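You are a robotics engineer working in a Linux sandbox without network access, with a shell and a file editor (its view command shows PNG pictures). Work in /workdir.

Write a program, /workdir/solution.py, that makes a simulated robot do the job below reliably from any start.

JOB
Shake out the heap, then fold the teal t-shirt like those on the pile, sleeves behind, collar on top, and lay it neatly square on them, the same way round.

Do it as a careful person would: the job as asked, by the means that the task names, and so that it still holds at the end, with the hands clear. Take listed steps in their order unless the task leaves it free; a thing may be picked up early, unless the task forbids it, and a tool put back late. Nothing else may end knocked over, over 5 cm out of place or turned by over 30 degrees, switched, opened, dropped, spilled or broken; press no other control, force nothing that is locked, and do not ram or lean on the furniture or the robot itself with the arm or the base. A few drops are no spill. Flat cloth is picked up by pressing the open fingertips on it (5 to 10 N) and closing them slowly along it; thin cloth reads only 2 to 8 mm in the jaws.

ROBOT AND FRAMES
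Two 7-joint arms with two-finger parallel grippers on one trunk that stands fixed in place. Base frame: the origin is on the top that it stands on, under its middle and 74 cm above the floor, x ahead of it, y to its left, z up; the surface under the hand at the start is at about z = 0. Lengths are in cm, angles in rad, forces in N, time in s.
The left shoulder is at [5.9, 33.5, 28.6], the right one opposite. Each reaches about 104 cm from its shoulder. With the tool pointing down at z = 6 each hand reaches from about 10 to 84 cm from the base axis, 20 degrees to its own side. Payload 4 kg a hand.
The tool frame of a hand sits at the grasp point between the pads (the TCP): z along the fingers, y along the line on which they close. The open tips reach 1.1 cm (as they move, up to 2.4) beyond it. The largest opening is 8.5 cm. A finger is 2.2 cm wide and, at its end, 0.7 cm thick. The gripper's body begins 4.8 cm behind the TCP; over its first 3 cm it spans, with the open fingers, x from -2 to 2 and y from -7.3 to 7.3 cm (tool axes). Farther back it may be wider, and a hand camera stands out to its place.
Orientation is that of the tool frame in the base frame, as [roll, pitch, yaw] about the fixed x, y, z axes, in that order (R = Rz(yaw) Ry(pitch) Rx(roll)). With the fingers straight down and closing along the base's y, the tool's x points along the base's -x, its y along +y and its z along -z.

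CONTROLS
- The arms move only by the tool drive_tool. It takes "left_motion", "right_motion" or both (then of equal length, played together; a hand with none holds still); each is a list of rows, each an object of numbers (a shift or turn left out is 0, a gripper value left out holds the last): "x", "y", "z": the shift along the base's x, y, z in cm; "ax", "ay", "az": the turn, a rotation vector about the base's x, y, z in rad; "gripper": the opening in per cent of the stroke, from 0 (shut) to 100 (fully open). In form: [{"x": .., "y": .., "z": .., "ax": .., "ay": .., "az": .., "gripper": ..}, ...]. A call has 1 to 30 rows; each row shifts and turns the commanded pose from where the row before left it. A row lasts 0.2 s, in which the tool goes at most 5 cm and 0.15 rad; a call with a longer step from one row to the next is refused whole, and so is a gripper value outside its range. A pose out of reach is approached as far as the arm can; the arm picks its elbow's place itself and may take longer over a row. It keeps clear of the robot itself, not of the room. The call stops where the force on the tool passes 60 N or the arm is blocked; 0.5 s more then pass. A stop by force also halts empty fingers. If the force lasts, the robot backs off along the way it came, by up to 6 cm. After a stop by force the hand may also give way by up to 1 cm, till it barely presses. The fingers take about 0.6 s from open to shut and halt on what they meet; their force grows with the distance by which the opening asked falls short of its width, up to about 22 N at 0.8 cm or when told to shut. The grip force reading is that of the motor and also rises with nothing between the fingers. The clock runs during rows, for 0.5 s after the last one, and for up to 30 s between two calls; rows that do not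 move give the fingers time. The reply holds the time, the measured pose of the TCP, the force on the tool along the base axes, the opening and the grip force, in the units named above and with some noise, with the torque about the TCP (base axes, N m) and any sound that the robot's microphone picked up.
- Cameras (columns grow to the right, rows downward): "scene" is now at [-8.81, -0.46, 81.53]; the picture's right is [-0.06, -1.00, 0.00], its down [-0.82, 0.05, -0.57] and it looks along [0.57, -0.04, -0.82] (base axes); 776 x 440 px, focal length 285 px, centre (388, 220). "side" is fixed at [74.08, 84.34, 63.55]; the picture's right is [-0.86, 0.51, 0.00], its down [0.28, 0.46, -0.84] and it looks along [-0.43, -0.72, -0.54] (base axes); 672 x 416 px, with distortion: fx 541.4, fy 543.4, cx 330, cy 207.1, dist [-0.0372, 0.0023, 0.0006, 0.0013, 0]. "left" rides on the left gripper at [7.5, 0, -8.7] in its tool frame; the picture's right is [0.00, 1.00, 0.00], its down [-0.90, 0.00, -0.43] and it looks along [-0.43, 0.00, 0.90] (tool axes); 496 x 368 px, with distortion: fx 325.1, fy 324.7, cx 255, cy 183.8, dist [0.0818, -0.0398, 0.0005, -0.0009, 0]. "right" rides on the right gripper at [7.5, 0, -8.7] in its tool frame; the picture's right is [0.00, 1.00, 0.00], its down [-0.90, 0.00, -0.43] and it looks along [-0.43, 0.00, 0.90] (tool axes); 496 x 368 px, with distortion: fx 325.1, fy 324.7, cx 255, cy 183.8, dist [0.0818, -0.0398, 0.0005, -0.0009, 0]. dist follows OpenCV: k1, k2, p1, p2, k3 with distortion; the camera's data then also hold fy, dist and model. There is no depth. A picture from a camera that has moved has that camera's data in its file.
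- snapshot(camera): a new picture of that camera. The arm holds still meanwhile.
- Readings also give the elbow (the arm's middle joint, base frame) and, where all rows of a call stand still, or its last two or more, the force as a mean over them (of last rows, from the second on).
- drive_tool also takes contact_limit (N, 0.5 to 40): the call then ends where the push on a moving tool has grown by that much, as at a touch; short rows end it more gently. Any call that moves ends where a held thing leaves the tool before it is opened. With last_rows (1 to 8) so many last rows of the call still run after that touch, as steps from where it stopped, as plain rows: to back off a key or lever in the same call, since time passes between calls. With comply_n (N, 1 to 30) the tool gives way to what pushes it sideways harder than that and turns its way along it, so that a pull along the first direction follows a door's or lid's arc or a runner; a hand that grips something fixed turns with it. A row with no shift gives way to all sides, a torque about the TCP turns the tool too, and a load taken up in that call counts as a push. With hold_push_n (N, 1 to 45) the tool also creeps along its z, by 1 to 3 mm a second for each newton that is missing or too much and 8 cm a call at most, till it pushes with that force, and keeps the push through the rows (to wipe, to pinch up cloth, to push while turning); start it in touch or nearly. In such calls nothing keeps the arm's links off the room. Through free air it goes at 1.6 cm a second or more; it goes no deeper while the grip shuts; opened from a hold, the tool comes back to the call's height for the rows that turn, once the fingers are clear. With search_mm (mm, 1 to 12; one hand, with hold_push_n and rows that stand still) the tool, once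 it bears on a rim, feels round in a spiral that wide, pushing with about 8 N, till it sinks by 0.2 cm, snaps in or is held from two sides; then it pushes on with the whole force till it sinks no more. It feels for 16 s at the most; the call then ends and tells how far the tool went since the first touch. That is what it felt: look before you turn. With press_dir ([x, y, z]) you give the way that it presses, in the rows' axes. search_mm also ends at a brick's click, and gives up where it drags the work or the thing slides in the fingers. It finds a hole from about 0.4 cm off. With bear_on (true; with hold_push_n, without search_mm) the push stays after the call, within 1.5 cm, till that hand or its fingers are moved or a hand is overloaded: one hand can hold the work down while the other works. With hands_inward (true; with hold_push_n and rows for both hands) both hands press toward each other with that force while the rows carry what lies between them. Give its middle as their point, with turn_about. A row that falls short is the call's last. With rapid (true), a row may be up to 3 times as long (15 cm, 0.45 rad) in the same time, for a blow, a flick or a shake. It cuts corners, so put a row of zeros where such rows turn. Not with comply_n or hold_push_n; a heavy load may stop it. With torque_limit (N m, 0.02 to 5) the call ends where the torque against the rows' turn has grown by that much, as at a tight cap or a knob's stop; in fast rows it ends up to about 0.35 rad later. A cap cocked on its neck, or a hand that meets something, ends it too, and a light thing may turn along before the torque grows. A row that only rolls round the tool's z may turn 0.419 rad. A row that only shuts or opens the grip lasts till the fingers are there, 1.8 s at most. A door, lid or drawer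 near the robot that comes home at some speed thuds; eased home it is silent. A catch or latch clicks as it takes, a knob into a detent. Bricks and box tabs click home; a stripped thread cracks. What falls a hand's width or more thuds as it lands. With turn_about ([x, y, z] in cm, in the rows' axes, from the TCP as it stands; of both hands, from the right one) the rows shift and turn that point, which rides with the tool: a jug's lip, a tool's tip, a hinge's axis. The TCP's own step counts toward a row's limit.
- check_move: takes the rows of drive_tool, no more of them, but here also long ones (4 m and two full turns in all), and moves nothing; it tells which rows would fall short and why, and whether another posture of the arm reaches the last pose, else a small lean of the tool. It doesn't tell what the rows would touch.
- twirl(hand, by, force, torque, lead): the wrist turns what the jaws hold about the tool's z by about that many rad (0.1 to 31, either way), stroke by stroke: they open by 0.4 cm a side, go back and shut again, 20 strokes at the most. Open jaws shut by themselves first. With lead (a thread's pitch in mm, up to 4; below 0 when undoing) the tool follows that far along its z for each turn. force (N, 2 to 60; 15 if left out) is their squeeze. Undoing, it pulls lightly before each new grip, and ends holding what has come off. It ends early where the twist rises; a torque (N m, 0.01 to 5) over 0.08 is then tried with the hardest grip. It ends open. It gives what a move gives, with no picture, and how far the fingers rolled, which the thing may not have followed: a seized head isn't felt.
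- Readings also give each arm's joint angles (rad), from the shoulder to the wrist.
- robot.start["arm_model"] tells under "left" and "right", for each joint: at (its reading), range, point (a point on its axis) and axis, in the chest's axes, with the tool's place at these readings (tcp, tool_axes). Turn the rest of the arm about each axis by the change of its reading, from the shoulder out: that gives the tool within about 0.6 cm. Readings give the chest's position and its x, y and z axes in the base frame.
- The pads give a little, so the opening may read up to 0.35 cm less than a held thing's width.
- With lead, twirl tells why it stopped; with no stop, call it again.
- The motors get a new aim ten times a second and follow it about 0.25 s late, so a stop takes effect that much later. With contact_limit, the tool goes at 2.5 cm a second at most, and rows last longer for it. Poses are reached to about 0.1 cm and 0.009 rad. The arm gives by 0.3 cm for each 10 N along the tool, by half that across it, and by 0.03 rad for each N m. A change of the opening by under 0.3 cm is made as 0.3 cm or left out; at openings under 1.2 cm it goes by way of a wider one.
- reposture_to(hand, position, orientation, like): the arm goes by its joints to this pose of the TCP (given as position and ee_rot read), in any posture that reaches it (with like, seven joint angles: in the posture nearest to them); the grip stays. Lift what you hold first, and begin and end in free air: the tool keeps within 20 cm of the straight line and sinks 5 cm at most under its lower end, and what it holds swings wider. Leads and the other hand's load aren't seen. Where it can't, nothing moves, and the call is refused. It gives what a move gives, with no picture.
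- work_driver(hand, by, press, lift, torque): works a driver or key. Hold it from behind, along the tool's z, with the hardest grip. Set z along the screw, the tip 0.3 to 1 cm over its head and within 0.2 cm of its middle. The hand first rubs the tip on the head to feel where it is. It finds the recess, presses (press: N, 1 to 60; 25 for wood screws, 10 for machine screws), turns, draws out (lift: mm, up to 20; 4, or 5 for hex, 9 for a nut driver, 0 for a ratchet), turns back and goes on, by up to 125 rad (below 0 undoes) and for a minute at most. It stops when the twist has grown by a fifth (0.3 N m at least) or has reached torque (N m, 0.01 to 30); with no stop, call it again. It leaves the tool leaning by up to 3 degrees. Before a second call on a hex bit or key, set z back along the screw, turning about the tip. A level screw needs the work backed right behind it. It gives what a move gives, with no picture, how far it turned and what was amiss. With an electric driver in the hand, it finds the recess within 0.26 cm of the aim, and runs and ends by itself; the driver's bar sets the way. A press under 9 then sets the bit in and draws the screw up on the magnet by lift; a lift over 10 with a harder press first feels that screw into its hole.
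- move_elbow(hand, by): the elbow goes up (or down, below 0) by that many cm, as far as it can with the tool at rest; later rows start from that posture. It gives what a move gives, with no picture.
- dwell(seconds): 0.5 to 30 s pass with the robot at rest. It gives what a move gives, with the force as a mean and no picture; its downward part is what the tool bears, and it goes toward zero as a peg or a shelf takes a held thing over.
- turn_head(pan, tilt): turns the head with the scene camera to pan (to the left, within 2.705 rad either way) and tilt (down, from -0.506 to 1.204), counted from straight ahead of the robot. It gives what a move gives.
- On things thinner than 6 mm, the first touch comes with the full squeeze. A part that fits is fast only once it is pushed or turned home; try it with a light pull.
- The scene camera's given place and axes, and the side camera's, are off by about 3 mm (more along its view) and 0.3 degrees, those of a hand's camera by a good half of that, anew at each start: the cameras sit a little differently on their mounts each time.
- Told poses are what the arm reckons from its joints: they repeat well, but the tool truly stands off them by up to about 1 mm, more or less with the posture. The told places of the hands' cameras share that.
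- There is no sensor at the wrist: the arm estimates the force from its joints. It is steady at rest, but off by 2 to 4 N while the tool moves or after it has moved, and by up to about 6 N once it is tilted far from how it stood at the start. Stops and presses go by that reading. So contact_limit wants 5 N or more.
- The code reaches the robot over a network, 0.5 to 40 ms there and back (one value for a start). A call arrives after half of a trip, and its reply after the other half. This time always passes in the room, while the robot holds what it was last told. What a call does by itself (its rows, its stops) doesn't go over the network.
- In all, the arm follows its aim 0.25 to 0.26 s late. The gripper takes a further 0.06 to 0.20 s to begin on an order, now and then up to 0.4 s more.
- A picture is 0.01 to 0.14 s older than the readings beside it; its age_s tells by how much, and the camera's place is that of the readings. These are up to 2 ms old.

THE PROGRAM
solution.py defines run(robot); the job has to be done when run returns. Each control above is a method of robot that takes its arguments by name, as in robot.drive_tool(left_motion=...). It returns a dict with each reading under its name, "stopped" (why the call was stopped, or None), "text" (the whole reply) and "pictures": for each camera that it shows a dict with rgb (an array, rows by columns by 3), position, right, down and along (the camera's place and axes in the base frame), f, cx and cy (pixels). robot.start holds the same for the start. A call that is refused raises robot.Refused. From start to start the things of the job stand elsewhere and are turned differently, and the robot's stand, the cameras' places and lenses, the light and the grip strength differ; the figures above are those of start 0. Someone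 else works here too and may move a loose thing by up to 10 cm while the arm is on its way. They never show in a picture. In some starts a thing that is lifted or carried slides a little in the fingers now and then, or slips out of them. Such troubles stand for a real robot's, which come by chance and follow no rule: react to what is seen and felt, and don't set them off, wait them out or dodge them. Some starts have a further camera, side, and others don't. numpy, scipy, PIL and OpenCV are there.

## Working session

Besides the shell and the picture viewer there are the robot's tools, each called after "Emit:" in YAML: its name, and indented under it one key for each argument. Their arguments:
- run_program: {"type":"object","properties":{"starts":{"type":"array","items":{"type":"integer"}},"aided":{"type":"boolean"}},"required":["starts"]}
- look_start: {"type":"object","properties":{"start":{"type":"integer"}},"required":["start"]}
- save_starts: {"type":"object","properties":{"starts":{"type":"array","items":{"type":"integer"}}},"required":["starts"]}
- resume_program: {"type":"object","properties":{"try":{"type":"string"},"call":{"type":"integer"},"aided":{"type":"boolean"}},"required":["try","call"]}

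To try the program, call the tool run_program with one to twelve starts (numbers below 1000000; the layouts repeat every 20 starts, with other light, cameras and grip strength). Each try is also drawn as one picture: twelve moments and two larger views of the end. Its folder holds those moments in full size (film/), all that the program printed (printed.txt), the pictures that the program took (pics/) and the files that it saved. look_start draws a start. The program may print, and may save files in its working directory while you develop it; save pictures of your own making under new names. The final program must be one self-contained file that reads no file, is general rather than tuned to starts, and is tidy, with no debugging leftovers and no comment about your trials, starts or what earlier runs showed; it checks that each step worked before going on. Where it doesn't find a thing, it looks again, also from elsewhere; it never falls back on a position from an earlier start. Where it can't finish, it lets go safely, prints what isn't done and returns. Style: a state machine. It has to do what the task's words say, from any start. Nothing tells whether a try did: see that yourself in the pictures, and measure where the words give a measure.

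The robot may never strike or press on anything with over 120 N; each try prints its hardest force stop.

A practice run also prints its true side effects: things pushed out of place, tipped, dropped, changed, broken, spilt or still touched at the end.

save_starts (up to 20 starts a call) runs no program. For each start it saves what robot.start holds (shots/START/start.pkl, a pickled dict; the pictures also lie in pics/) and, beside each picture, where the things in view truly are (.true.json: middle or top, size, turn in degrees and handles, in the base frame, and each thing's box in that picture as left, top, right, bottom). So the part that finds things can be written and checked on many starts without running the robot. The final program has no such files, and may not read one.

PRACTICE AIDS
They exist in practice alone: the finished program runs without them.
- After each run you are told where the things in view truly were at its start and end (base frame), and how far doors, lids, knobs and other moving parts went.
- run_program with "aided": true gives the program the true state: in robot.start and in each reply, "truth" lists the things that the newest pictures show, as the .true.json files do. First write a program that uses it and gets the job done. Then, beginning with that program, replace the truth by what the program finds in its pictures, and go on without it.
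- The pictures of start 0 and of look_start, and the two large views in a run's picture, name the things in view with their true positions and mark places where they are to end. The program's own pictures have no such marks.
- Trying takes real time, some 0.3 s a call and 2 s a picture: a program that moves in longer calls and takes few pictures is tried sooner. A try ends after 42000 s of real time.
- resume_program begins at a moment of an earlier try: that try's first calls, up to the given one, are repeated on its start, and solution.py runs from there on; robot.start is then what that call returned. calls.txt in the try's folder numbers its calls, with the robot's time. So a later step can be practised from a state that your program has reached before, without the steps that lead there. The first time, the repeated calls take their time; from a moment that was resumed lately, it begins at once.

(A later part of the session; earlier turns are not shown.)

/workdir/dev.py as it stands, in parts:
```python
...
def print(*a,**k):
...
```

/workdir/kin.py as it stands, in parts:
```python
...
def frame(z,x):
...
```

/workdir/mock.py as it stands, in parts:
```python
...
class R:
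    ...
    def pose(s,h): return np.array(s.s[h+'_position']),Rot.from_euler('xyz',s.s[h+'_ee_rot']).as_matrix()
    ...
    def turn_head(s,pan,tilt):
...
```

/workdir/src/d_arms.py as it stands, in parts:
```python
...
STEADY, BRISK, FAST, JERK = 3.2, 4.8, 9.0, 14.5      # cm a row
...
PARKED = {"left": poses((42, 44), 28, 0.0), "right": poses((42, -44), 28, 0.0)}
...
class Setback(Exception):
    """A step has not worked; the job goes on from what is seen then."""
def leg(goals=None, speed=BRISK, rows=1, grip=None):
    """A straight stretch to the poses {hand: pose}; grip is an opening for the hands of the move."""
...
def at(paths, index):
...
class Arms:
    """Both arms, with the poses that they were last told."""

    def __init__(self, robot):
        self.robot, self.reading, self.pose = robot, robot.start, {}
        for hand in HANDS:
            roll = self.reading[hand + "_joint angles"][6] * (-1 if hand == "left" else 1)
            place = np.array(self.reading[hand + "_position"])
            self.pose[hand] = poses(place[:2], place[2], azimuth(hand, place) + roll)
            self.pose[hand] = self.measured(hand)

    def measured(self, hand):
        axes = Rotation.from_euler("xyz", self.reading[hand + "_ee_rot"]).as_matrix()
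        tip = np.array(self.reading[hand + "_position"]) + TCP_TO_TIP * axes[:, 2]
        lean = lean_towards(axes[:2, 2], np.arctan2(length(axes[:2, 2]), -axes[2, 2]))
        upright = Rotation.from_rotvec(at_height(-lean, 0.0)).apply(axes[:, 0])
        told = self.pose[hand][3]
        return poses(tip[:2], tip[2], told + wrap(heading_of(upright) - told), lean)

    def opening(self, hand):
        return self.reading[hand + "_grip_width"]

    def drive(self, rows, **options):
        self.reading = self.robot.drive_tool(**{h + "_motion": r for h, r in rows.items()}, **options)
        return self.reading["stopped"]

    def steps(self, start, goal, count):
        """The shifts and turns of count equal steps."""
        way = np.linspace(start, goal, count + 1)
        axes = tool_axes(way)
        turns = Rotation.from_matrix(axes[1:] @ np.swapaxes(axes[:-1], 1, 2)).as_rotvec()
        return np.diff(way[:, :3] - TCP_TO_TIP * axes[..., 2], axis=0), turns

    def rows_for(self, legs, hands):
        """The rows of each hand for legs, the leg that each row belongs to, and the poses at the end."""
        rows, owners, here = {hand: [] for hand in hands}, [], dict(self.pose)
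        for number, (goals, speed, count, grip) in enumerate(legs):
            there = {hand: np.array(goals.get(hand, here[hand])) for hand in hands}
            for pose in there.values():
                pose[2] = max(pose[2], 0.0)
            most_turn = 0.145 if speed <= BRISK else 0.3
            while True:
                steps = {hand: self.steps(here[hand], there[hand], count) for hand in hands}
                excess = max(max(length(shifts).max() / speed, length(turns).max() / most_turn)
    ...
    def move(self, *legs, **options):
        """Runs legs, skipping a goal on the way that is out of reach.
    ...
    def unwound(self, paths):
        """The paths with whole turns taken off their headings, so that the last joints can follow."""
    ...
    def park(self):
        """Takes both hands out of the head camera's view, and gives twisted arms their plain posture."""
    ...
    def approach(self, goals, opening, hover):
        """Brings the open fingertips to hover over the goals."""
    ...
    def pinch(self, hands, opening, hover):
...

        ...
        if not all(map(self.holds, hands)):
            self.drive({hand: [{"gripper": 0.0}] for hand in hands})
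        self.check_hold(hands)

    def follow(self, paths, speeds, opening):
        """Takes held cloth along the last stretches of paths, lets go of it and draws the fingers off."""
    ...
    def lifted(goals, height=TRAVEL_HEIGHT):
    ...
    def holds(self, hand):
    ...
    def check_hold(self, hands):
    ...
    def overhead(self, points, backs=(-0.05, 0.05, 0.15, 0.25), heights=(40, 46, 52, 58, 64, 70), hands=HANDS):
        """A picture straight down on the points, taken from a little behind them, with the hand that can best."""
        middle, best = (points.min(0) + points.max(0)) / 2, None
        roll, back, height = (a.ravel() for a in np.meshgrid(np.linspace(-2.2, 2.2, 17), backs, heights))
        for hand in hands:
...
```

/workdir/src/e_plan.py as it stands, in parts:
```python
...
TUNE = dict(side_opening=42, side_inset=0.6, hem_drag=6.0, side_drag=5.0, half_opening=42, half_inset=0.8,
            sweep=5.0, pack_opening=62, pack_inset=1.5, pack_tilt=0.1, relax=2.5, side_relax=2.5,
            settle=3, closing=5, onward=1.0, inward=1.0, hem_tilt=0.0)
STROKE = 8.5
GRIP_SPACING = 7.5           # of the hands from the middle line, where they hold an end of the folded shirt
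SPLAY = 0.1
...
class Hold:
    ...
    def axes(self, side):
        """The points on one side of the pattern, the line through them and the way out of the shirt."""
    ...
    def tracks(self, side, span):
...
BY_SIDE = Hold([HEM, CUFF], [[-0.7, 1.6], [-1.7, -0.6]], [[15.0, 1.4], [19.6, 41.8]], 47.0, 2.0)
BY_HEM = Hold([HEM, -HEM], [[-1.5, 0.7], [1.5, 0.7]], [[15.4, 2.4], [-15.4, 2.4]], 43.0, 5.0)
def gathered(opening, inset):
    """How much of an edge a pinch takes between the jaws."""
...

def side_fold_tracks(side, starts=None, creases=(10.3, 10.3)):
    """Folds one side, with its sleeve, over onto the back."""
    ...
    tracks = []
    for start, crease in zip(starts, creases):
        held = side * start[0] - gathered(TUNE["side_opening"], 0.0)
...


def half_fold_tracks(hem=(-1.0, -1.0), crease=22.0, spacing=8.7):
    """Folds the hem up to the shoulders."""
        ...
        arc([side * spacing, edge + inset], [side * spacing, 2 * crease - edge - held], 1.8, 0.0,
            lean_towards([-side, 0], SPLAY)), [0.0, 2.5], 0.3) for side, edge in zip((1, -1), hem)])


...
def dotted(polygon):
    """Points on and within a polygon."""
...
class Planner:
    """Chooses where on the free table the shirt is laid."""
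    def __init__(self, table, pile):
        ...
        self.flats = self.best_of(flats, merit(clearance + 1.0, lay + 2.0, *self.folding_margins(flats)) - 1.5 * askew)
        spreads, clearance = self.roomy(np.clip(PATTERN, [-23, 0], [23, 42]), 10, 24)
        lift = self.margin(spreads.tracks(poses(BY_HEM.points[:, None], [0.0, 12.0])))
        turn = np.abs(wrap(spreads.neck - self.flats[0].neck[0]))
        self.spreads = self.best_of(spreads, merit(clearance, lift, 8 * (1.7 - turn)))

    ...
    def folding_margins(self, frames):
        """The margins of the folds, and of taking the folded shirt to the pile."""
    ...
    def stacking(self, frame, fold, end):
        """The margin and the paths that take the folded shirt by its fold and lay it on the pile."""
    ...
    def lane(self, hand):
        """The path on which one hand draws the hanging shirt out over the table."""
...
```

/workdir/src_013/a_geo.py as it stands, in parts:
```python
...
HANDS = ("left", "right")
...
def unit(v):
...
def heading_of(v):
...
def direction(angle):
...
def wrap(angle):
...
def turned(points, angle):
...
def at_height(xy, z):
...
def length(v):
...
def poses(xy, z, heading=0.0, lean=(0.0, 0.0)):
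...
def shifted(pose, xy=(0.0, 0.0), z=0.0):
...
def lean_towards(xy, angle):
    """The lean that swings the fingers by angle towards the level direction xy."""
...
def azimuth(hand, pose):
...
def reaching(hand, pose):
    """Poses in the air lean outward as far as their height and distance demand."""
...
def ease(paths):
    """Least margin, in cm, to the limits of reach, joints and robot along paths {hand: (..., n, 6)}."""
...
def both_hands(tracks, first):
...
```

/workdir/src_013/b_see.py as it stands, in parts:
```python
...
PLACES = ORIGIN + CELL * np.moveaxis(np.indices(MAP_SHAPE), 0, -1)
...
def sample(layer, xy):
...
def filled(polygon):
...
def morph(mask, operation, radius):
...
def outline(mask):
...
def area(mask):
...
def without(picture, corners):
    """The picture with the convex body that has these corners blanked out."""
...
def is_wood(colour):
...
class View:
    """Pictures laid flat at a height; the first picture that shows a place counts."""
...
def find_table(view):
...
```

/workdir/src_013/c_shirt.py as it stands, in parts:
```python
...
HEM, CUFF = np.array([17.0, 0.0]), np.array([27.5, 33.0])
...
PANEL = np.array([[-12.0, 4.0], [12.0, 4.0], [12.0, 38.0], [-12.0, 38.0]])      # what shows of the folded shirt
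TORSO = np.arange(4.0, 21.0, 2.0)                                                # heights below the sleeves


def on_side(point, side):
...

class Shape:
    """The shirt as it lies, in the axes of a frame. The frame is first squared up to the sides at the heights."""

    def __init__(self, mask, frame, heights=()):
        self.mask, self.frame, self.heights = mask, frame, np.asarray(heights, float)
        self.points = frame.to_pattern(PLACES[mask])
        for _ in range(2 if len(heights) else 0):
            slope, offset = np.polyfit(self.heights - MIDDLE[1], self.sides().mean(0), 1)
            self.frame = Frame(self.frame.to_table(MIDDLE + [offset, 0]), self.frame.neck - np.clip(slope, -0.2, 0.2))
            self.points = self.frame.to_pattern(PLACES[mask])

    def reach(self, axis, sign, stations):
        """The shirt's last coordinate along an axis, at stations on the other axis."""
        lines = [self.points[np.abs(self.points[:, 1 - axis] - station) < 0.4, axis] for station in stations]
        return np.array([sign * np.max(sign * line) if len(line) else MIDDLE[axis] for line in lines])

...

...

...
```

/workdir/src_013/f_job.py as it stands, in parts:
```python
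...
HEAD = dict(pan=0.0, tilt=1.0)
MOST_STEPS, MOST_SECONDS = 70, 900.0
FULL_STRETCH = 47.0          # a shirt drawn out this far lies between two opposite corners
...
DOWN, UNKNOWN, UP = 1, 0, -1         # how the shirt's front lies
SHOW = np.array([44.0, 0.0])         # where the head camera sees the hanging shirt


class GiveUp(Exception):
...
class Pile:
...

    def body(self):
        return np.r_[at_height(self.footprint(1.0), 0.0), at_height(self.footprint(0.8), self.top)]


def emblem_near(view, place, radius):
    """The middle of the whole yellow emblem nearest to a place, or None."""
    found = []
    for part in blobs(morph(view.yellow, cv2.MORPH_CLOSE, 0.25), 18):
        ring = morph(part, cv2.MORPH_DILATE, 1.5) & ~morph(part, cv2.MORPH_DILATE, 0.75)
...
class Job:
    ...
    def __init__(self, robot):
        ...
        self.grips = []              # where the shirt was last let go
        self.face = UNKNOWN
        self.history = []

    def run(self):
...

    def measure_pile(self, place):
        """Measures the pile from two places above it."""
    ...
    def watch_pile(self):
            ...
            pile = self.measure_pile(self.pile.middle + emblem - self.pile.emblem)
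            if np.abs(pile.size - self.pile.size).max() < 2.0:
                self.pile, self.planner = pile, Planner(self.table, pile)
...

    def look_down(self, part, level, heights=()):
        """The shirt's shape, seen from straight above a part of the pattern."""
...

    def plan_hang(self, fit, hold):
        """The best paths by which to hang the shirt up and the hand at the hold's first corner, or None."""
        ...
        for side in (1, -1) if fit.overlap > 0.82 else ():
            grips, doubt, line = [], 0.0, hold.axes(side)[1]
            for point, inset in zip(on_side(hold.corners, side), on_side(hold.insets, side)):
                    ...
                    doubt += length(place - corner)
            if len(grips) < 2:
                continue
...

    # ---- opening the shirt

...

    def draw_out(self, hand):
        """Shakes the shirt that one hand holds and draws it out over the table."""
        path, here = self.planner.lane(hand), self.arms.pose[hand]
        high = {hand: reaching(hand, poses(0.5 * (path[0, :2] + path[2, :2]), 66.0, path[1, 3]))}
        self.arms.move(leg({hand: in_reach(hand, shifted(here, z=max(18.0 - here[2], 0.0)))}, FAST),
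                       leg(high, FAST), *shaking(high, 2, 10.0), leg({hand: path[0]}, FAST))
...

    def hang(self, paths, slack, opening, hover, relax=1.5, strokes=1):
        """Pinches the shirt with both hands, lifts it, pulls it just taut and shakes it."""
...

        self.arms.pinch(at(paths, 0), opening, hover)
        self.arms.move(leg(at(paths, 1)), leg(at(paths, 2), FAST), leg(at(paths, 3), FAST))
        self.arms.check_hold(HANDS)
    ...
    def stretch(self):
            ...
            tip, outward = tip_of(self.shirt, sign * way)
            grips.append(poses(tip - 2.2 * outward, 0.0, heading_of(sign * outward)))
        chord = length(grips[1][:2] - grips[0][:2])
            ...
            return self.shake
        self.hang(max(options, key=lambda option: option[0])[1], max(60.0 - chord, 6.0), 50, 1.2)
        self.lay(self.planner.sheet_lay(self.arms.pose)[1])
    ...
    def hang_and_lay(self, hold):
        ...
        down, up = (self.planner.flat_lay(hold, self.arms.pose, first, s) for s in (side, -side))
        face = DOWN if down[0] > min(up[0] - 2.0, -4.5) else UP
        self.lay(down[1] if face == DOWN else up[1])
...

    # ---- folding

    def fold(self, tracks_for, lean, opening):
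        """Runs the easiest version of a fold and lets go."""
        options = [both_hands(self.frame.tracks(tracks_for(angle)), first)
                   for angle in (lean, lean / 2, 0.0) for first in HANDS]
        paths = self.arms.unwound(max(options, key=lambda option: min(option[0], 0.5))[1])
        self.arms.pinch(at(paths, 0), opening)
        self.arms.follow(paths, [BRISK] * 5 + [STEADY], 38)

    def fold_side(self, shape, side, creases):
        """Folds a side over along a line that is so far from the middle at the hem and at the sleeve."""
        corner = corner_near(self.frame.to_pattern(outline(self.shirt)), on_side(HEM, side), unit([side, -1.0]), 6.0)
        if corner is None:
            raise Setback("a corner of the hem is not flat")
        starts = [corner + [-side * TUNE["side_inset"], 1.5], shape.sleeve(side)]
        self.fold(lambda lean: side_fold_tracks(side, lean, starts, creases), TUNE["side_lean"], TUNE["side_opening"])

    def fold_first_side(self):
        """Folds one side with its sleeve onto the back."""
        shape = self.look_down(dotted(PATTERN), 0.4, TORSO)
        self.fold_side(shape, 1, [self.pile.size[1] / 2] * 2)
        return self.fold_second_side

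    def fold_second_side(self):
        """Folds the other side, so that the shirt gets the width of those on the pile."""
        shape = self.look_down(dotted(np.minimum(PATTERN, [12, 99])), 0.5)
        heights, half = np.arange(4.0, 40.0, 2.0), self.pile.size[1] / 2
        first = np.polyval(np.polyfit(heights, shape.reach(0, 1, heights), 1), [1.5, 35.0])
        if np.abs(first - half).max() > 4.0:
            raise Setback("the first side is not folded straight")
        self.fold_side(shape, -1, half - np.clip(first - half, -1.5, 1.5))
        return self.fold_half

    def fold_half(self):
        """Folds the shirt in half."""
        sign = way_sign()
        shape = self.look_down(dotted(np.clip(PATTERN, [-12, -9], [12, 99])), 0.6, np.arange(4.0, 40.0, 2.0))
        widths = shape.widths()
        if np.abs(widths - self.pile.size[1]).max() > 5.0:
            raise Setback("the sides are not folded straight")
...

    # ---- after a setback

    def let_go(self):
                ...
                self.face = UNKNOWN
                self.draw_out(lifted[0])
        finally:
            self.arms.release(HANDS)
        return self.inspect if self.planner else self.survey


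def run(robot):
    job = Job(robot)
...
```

```bash
cd /workdir && python - <<'E'
import re
p='src/f_job.py'; s=open(p).read()
def rep(a,b,cnt=1):
    global s
    assert s.count(a)>=1,a
    s=s.replace(a,b,cnt)
def between(a,b,new):
    global s
    i=s.index(a); j=s.index(b,i); s=s[:i]+new+s[j:]

rep("MOST_STEPS, MOST_SECONDS = 70, 900.0","MOST_STEPS, MOST_SECONDS = 80, 600.0")
rep('''SHOW = np.array([44.0, 0.0])         # where the head camera sees the hanging shirt
''','''SHOW = np.array([44.0, 0.0])         # where the head camera sees the hanging shirt
ROUNDING = np.array([1.4, 0.9])      # by so much the creases lie farther apart than the edges that are seen
''')
rep('''    def body(self):
        return np.r_[at_height(self.footprint(1.0), 0.0), at_height(self.footprint(0.8), self.top)]
''','''    def body(self):
        return np.r_[at_height(self.footprint(1.0), 0.0), at_height(self.footprint(0.8), self.top)]

    def misfit(self, other):
        """How far the edges or the emblem of another pile are off this one's."""
        sticking_out = np.abs(turned(other.footprint(0.0) - self.middle, -self.collar)) - self.size / 2
        return max(sticking_out.max(), np.abs(turned(other.emblem - self.emblem, -self.collar)).max())
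''')
between("    def __init__(self, robot):\n        self.robot, self.arms, self.matcher","    def measure_pile",'''    def __init__(self, robot):
        self.robot, self.arms, self.matcher = robot, Arms(robot), Matcher()
        self.table = self.pile = self.planner = None
        self.shirt = self.view = self.frame = self.plan = None
        self.grips = []              # where the shirt was last let go
        self.misses = []             # where pinches have missed it since
        self.face = UNKNOWN
        self.history = []
        self.resume = None           # the state that follows a setback

    def run(self):
        state = self.survey
        while state is not None:
            if state != self.let_go:
                if len(self.history) >= MOST_STEPS or self.arms.reading["clock"] > MOST_SECONDS:
                    raise GiveUp("too many attempts")
                self.resume = self.inspect if self.planner else self.survey
            self.history.append(state.__name__)
            try:
                state = state()
            except (Setback, self.robot.Refused) as setback:
                print(f"{self.history[-1]}: {setback}")
                state = self.let_go
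            if self.history[-4:] == ["let_go"] * 4:
                raise GiveUp("the arms cannot be freed")

    def recent(self, count):
        """The last states that have handled the shirt."""
        return [name for name in self.history if name not in ("inspect", "let_go")][-count:]

    # ---- looking

    def survey(self):
        """Finds the table and the pile, and plans the use of the table."""
        tries = self.history.count("survey")
        if tries > 4:
            raise GiveUp("the pile is not to be found")
        self.robot.turn_head(**HEAD)
        self.arms.park()
        view = View([self.arms.picture("scene")] + (self.look_around() if tries > 1 else []), 0.0)
        self.table = find_table(view)
        if self.table is None:
            raise Setback("the table is not in view")
        wood = is_wood(view.colour) & view.seen & self.table & morph(view.teal, cv2.MORPH_DILATE, 4.0)
        parts = [part for part in cloth_in(view) if (part & self.table).any()]
        if not parts:
            raise Setback("no shirt is in view")
        parts.sort(key=lambda part: -area(wood & ~part & morph(part, cv2.MORPH_DILATE, 4.0)))
        self.pile = self.measure_pile(0.95 * PLACES[parts[(tries > 2) % len(parts)]].mean(0))
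        self.planner = Planner(self.table, self.pile)
        return self.inspect

    def look_around(self):
        """Pictures from both hands, and from the head turned to either side."""
        pictures = [self.arms.picture(hand) for hand in HANDS]
        for pan in (0.7, -0.7):
            self.robot.turn_head(pan=pan, tilt=HEAD["tilt"])
            pictures.append(self.arms.picture("scene"))
        self.robot.turn_head(**HEAD)
        return pictures

''')
rep('''            if np.abs(pile.size - self.pile.size).max() < 2.0:''','''            if np.abs(pile.size - self.pile.size).max() < 2.0 and pile.top < self.pile.top + 1.2:''')
between("    def look_down(","    def plan_hang",'''    def look_down(self, part, level, heights, edge=None):
        """The shirt's shape, seen from straight above; it should lie on a part of the pattern."""
        for _ in range(3):
            expected = self.frame.to_table(part)
            if not self.see_shirt([self.arms.overhead(dotted(expected))[1]], level):
                raise Setback("the shirt is not where it was left")
            shift = PLACES[self.shirt].mean(0) - PLACES[filled(expected)].mean(0)
            if length(shift) < 3.5:
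                break
            self.frame = Frame(self.frame.middle + shift, self.frame.neck)
        shape = Shape(self.shirt, self.frame, heights, edge)
        self.frame = shape.frame
        return shape

    def inspect(self):
        """Looks at the shirt on the table and chooses how to open it further."""
        self.watch_pile()
        picture = self.arms.picture("scene")
        if not (self.see_shirt([picture], 0.6) or self.see_shirt([picture] + self.look_around(), 0.6)):
            raise GiveUp("the shirt is not on the table")
        if self.grips and area(self.shirt) > 0.45 * cv2.contourArea(PATTERN.astype(np.float32)):
            flat = self.matcher.fit(self.shirt, self.view.seen, True)[0]
            printed = area(self.view.yellow & morph(self.shirt, cv2.MORPH_ERODE, 2.0)) > 10
            if flat.overlap > 0.84:
                self.face = UP if printed else DOWN if self.face == UNKNOWN else self.face
                shape = Shape(self.shirt, flat.frame, TORSO)
                if self.face == DOWN and self.lies_flat(shape):
                    self.frame = shape.frame
                    return self.fold_first_side
            fit = flat if flat.overlap > 0.86 else self.matcher.fit(self.shirt, self.view.seen, False)[0]
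            ways = [(BY_SIDE, self.spread), (BY_HEM, self.smooth)]
            if self.face != UP and not printed and self.recent(2) != ["smooth"] * 2:
                ways.reverse()
            for hold, state in ways:
                self.plan = self.recent(3) != [state.__name__] * 3 and self.plan_hang(fit, hold)
                if self.plan:
                    return state
        drawn_out = "shake" in self.recent(2) and self.recent(1) in (["shake"], ["stretch"] * bool(self.misses))
        return self.stretch if drawn_out and longest_way(self.shirt)[1] > FULL_STRETCH else self.shake

    def corner(self, fit, point):
        """A corner of the hem or of a cuff as the outline shows it, or None; a cuff may have slid into its sleeve."""
        outward = on_side(unit([1.0, 0.1] if point[1] else [1.0, -1.0]), np.sign(point[0]))
        for back in (0.0, 4.0) if point[1] else (0.0,):
            corner = corner_near(outline(self.shirt), *fit.locate(point - back * outward, outward), 6.5)
            if corner is not None:
                return corner
        return None

    def lies_flat(self, shape):
        """Whether the shirt's body lies smooth, at its full size and where the hands can fold it.

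        Faults that the folds will hide are allowed where more hanging has not removed them."""
        leeway = np.clip(self.history.count("smooth") + self.history.count("spread") - 2, 0, 3)
        hem, shoulders = shape.ends([-13, -7, 0, 7, 13])[0], shape.ends([-9, -7, 7, 9])[1]
        lengths, panel = shoulders - np.median(hem), filled(shape.frame.to_table(PANEL)) & self.shirt
        least_margin = min(min(self.planner.folding_margins(self.planner.best_flat)) - 1.0, -1.0)
        return (shape.widths().min() > 31.5 - 0.4 * leeway and np.ptp(hem) < 2.8 + 0.4 * leeway
                and lengths.mean() > 44.0 - leeway and lengths.min() > 42.5 - leeway
                and creased(self.view, panel) < 0.03 + 0.004 * leeway
                and min(self.planner.folding_margins(shape.frame)) > least_margin - 0.5 * leeway)

''')
between("            grips, doubt, line =","            if len(grips) < 2:",'''            grips, doubt, (_, line, out) = [], 0.0, hold.axes(side)
            for point, inset in zip(on_side(hold.corners, side), on_side(hold.insets, side)):
                corner = self.corner(fit, point)
                if corner is not None and (fit.cover(point) < -2.5 or abs(fit.beyond_fold(point)) < 3.5):
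                    place, (along, inset, inward) = fit.locate(point, [line, inset, -out])
                    inset = inset + unit(inset) * self.missed_at(corner)
                    grips.append(poses(corner + inset, 0.0, heading_of(along), lean_towards(inward, TUNE["hem_tilt"])))
                    doubt += length(place - corner)
''')
between("    # ---- opening the shirt","    def draw_out",'''    # ---- pinching

    def missed_at(self, place):
        return sum(length(place - miss) < 6.0 for miss in self.misses)

    def pinch(self, goals, opening, hover, retry=None):
        """Pinches the shirt if it still lies as it was seen; after a miss the state retry may try twice more."""
        otherwise = self.resume
        if retry and self.recent(3) != [retry.__name__] * 3:
            self.resume = retry
        self.arms.approach(goals, opening, hover)
        now = View([without(self.arms.picture("scene"), self.pile.body())], 0.6)
        bare = morph(self.view.seen & ~self.shirt, cv2.MORPH_ERODE, 2.5) & self.table
        if area(morph(now.teal & bare, cv2.MORPH_OPEN, 0.5)) > 25:
            raise Setback("something has been moved")
        self.arms.pinch(goals, opening, hover)
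        self.misses += [goal[:2] for hand, goal in goals.items() if not self.arms.holds(hand)]
        self.arms.check_hold(goals)
        self.misses, self.resume = [], otherwise

    # ---- opening the shirt

    def shake(self):
        """Takes the shirt by one end, shakes it and draws it out over the table."""
        way, _ = longest_way(self.shirt)
        ways = [way, -way, *direction(np.arange(12) * np.pi / 6)]
        middle, options = PLACES[self.shirt].mean(0), []
        for tip, outward in (tip_of(self.shirt, way) for way in ways):
            missed = self.missed_at(tip)
            worth = min(length(tip - grip) for grip in self.grips or [middle]) - 3.0 * missed ** 2
            if area(self.shirt) < HEAP_AREA:
                worth -= 0.3 * length(tip)
            for (hand, other), flip in itertools.product((HANDS, HANDS[::-1]), (0.0, np.pi)):
                grip = poses(tip - (TUNE["tip_inset"] + 1.2 * missed) * outward, 0.0, heading_of(outward) + flip)
                grip[3] = azimuth(hand, grip) + wrap(grip[3] - azimuth(hand, grip))
                margin = min(ease({hand: grip[None], other: PARKED[other][None]}),
                             sample(self.planner.room, grip[:2]) + 2.0)
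                options.append((worth + 5 * min(margin - 1.0, 0.0) + 0.05 * margin, hand, grip))
        _, hand, grip = max(options, key=lambda option: option[0])
        self.pinch({hand: grip}, 55, 1.4)
        self.draw_out(hand)
        return self.inspect

''')
rep('''        path, here = self.planner.lane(hand), self.arms.pose[hand]
''','''        path, here = self.planner.lane(hand), self.arms.pose[hand]
        self.face = UNKNOWN
''')
rep('''    def hang(self, paths, slack, opening, hover, relax=1.5, strokes=1):''','''    def hang(self, paths, slack, opening, hover, relax, strokes):''')
rep('''        self.arms.pinch(at(paths, 0), opening, hover)
''','''        self.pinch(at(paths, 0), opening, hover)
        self.face = UNKNOWN
''')
rep('''            grips.append(poses(tip - 2.2 * outward, 0.0, heading_of(sign * outward)))''','''            grips.append(poses(tip - (2.4 + self.missed_at(tip)) * outward, 0.0, heading_of(sign * outward)))''')
rep("max(60.0 - chord, 6.0), 50, 1.2)","max(60.0 - chord, 6.0), 50, 1.1, 1.5, 1)")
rep('''        self.face = UNKNOWN
        self.hang(paths, 10.0, 44, 0.8, *((TUNE["relax"], 0) if hold is BY_HEM else (TUNE["side_relax"], TUNE["shake"])))''',
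'''        self.hang(paths, 10.0, 44, 0.7, *((TUNE["relax"], 0) if hold is BY_HEM else (TUNE["side_relax"], 1)))''')
rep("min(up[0] - 2.0, -4.5)","min(up[0] - 2.0, -3.5)")
between("    # ---- folding","    # ---- after a setback",'''    # ---- folding

    def fold(self, tracks, opening, hover, retry):
        """Runs a fold in the way that is easiest for the arms, and lets go."""
        ways = [both_hands(self.frame.tracks(tracks), first) for first in HANDS]
        paths = self.arms.unwound(max(ways, key=lambda way: way[0])[1])
        self.pinch(at(paths, 0), opening, hover, retry)
        self.arms.follow(paths, [BRISK] * 5 + [STEADY], 38)

    def fold_side(self, shape, side, crease, retry):
        """Folds a side over along a line that is so far from the middle."""
        corner = corner_near(self.frame.to_pattern(outline(self.shirt)), on_side(HEM, side), unit([side, -1.0]), 7.0)
        if corner is None:
            raise Setback("a corner of the hem is not flat")
        starts = np.array([corner + [-side * TUNE["side_inset"], 1.5], shape.sleeve(side)])
        starts[:, 0] -= side * 0.7 * np.array([self.missed_at(place) for place in self.frame.to_table(starts)])
        self.fold(side_fold_tracks(side, starts, crease), TUNE["side_opening"], 0.7, retry)

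    def fold_first_side(self):
        """Folds one side with its sleeve onto the back."""
        shape = self.look_down(PATTERN, 0.4, TORSO)
        self.fold_side(shape, 1, self.pile.size[1] / 2, self.fold_first_side)
        return self.fold_second_side

    def fold_second_side(self):
        """Folds the other side, so that the shirt gets the width of those on the pile."""
        half = (self.pile.size[1] + ROUNDING[1]) / 2
        shape = self.look_down(np.minimum(PATTERN, [half + 1.0, 99]), 0.5, BODY, half)
        folded, flat = shape.sides()
        if np.abs(folded - half).max() > 2.5 or abs(flat[:len(TORSO)].mean() + HEM[0]) > 3.0:
            raise Setback("the first side is not folded straight")
        self.fold_side(shape, -1, half, self.fold_second_side)
        return self.fold_half

    def fold_half(self):
        """Folds the hem up to the shoulders."""
        shape = self.look_down(np.clip(PATTERN, [-12, -9], [12, 99]), 0.6, BODY)
        widths = shape.widths()
        if np.abs(widths - self.pile.size[1]).max() > 4.0:
            raise Setback("the sides are not folded straight")
        spacing = widths[:3].mean() / 2 - 1.8
        crease = shape.ends([-7, -6, 6, 7])[1].mean() - self.pile.size[0] - ROUNDING[0]
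        hem = shape.ends([spacing, -spacing])[0] + 0.5 * bool(self.misses)
        self.fold(half_fold_tracks(hem, crease, spacing), TUNE["half_opening"], 0.9, self.fold_half)
        return self.stack

    def stack(self):
        """Takes the folded shirt by its fold and lays it on the pile, which turns its front up."""
        self.watch_pile()
        shape = self.look_down(np.array([[-13, 19.0], [13, 19], [13, 48], [-13, 48]]), 1.0, BODY[BODY > 25])
        low, high = np.percentile(shape.points, [0.5, 99.5], axis=0)
        size = (high - low)[::-1]
        if np.abs(size - self.pile.size - ROUNDING).max() > TUNE["size_limit"] or area(self.shirt) < 0.84 * size.prod():
            raise Setback("the shirt is not folded square")
        end = (size[0] + self.pile.size[0]) / 2 - gathered(TUNE["pack_opening"], TUNE["pack_inset"]) + TUNE["end"]
        fold = shape.ends([GRIP_SPACING, -GRIP_SPACING])[0]
        paths = self.arms.unwound(self.planner.stacking(self.frame, fold, end)[1])
        self.pinch(at(paths, 0), TUNE["pack_opening"], 1.3, self.stack)
        self.arms.move(*[leg(at(paths, i), STEADY) for i in range(1, 4)])
        self.arms.check_hold(HANDS)
        self.resume = self.check_stack
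        self.arms.move(*[leg(at(paths, i), STEADY) for i in range(4, 8)])
        self.arms.check_hold(HANDS)
        self.arms.follow(paths, [STEADY] * 4, 40)
        return self.check_stack

    def check_stack(self):
        """Ends the job if the shirt lies square on the pile."""
        self.resume = self.take_back
        now = self.measure_pile(self.pile.middle)
        if now.top < self.pile.top + 0.7:
            return self.inspect
        if self.pile.misfit(now) > TUNE["misfit"]:
            raise Setback("the shirt does not lie square on the pile")
        self.arms.park()
        return None

    def take_back(self):
        """Lifts the shirt straight off the pile and draws it out over the table."""
        hand = HANDS[int(self.pile.middle[1] < 0)]
        grip = poses(self.pile.middle, self.pile.top + 1.0)
        grip[3] = azimuth(hand, grip)
        self.arms.approach({hand: grip}, 60, 2.0)
        self.arms.pinch([hand], 60, 2.0)
        self.arms.check_hold([hand])
        self.arms.move(leg({hand: reaching(hand, shifted(grip, z=45.0))}))
        self.draw_out(hand)
        return self.inspect

''')
rep('''                self.face = UNKNOWN
                self.draw_out(lifted[0])
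''','''                self.draw_out(lifted[0])
''')
rep('''        return self.inspect if self.planner else self.survey


def run''','''        return self.resume


def run''')
open(p,'w').write(s)

p='src/d_arms.py'; s=open(p).read()
rep('''            self.drive({hand: [{"gripper": 0.0}] for hand in hands})
        self.check_hold(hands)
''','''            self.drive({hand: [{"gripper": 0.0}] for hand in hands})
''')
rep('''        middle, best = (points.min(0) + points.max(0)) / 2, None
''','''        if any(map(self.twisted, HANDS)):
            self.park()
        middle, best = (points.min(0) + points.max(0)) / 2, None
''')
open(p,'w').write(s)

p='src/e_plan.py'; s=open(p).read()
rep("hem_tilt=0.0)","hem_tilt=0.0, half_tilt=0.0, tip_inset=2.8, end=0.4, misfit=2.6, size_limit=2.4)")
rep("starts=None, creases=(10.3, 10.3)):","starts=None, crease=10.4):")
rep("    for start, crease in zip(starts, creases):","    for start in starts:")
rep("lean_towards([-side, 0], SPLAY)), [0.0, 2.5], 0.3)",'lean_towards([-side, 0], SPLAY) + lean_towards([0, 1.0], TUNE["half_tilt"])), [0.0, 2.5], 0.3)')
rep('''        spreads, clearance =''','''        self.best_flat = Frame(self.flats[0].middle[0], self.flats[0].neck[0])
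        spreads, clearance =''')
rep("wrap(spreads.neck - self.flats[0].neck[0])","wrap(spreads.neck - self.best_flat.neck)")
open(p,'w').write(s)

p='src/c_shirt.py'; s=open(p).read()
rep('''TORSO = np.arange(4.0, 21.0, 2.0)                                                # heights below the sleeves
''','''TORSO = np.arange(4.0, 21.0, 2.0)                                                # heights below the sleeves
BODY = np.arange(4.0, 40.0, 2.0)                                                 # heights below the shoulders
''')
between("class Shape:","    def reach(",'''class Shape:
    """The shirt as it lies, in the axes of a frame.

    The frame is first squared up to both sides at the heights, or so that the side +u comes to lie at edge."""

    def __init__(self, mask, frame, heights, edge=None):
        self.mask, self.frame, self.heights = mask, frame, heights
        self.points = frame.to_pattern(PLACES[mask])
        for _ in range(2):
            line = self.sides().mean(0) if edge is None else self.sides()[0] - edge
            slope, offset = np.polyfit(heights - MIDDLE[1], line, 1)
            self.frame = Frame(self.frame.to_table(MIDDLE + [offset, 0]), self.frame.neck - np.clip(slope, -0.2, 0.2))
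            self.points = self.frame.to_pattern(PLACES[mask])

''')
open(p,'w').write(s)
E
grep -n "drawn_out" -B3 -A3 src/f_job.py
```

```text
196-                self.plan = self.recent(3) != [state.__name__] * 3 and self.plan_hang(fit, hold)
197-                if self.plan:
198-                    return state
199:        drawn_out = "shake" in self.recent(2) and self.recent(1) in (["shake"], ["stretch"] * bool(self.misses))
200:        return self.stretch if drawn_out and longest_way(self.shirt)[1] > FULL_STRETCH else self.shake
201-
202-    def corner(self, fit, point):
203-        """A corner of the hem or of a cuff as the outline shows it, or None; a cuff may have slid into its sleeve."""
```

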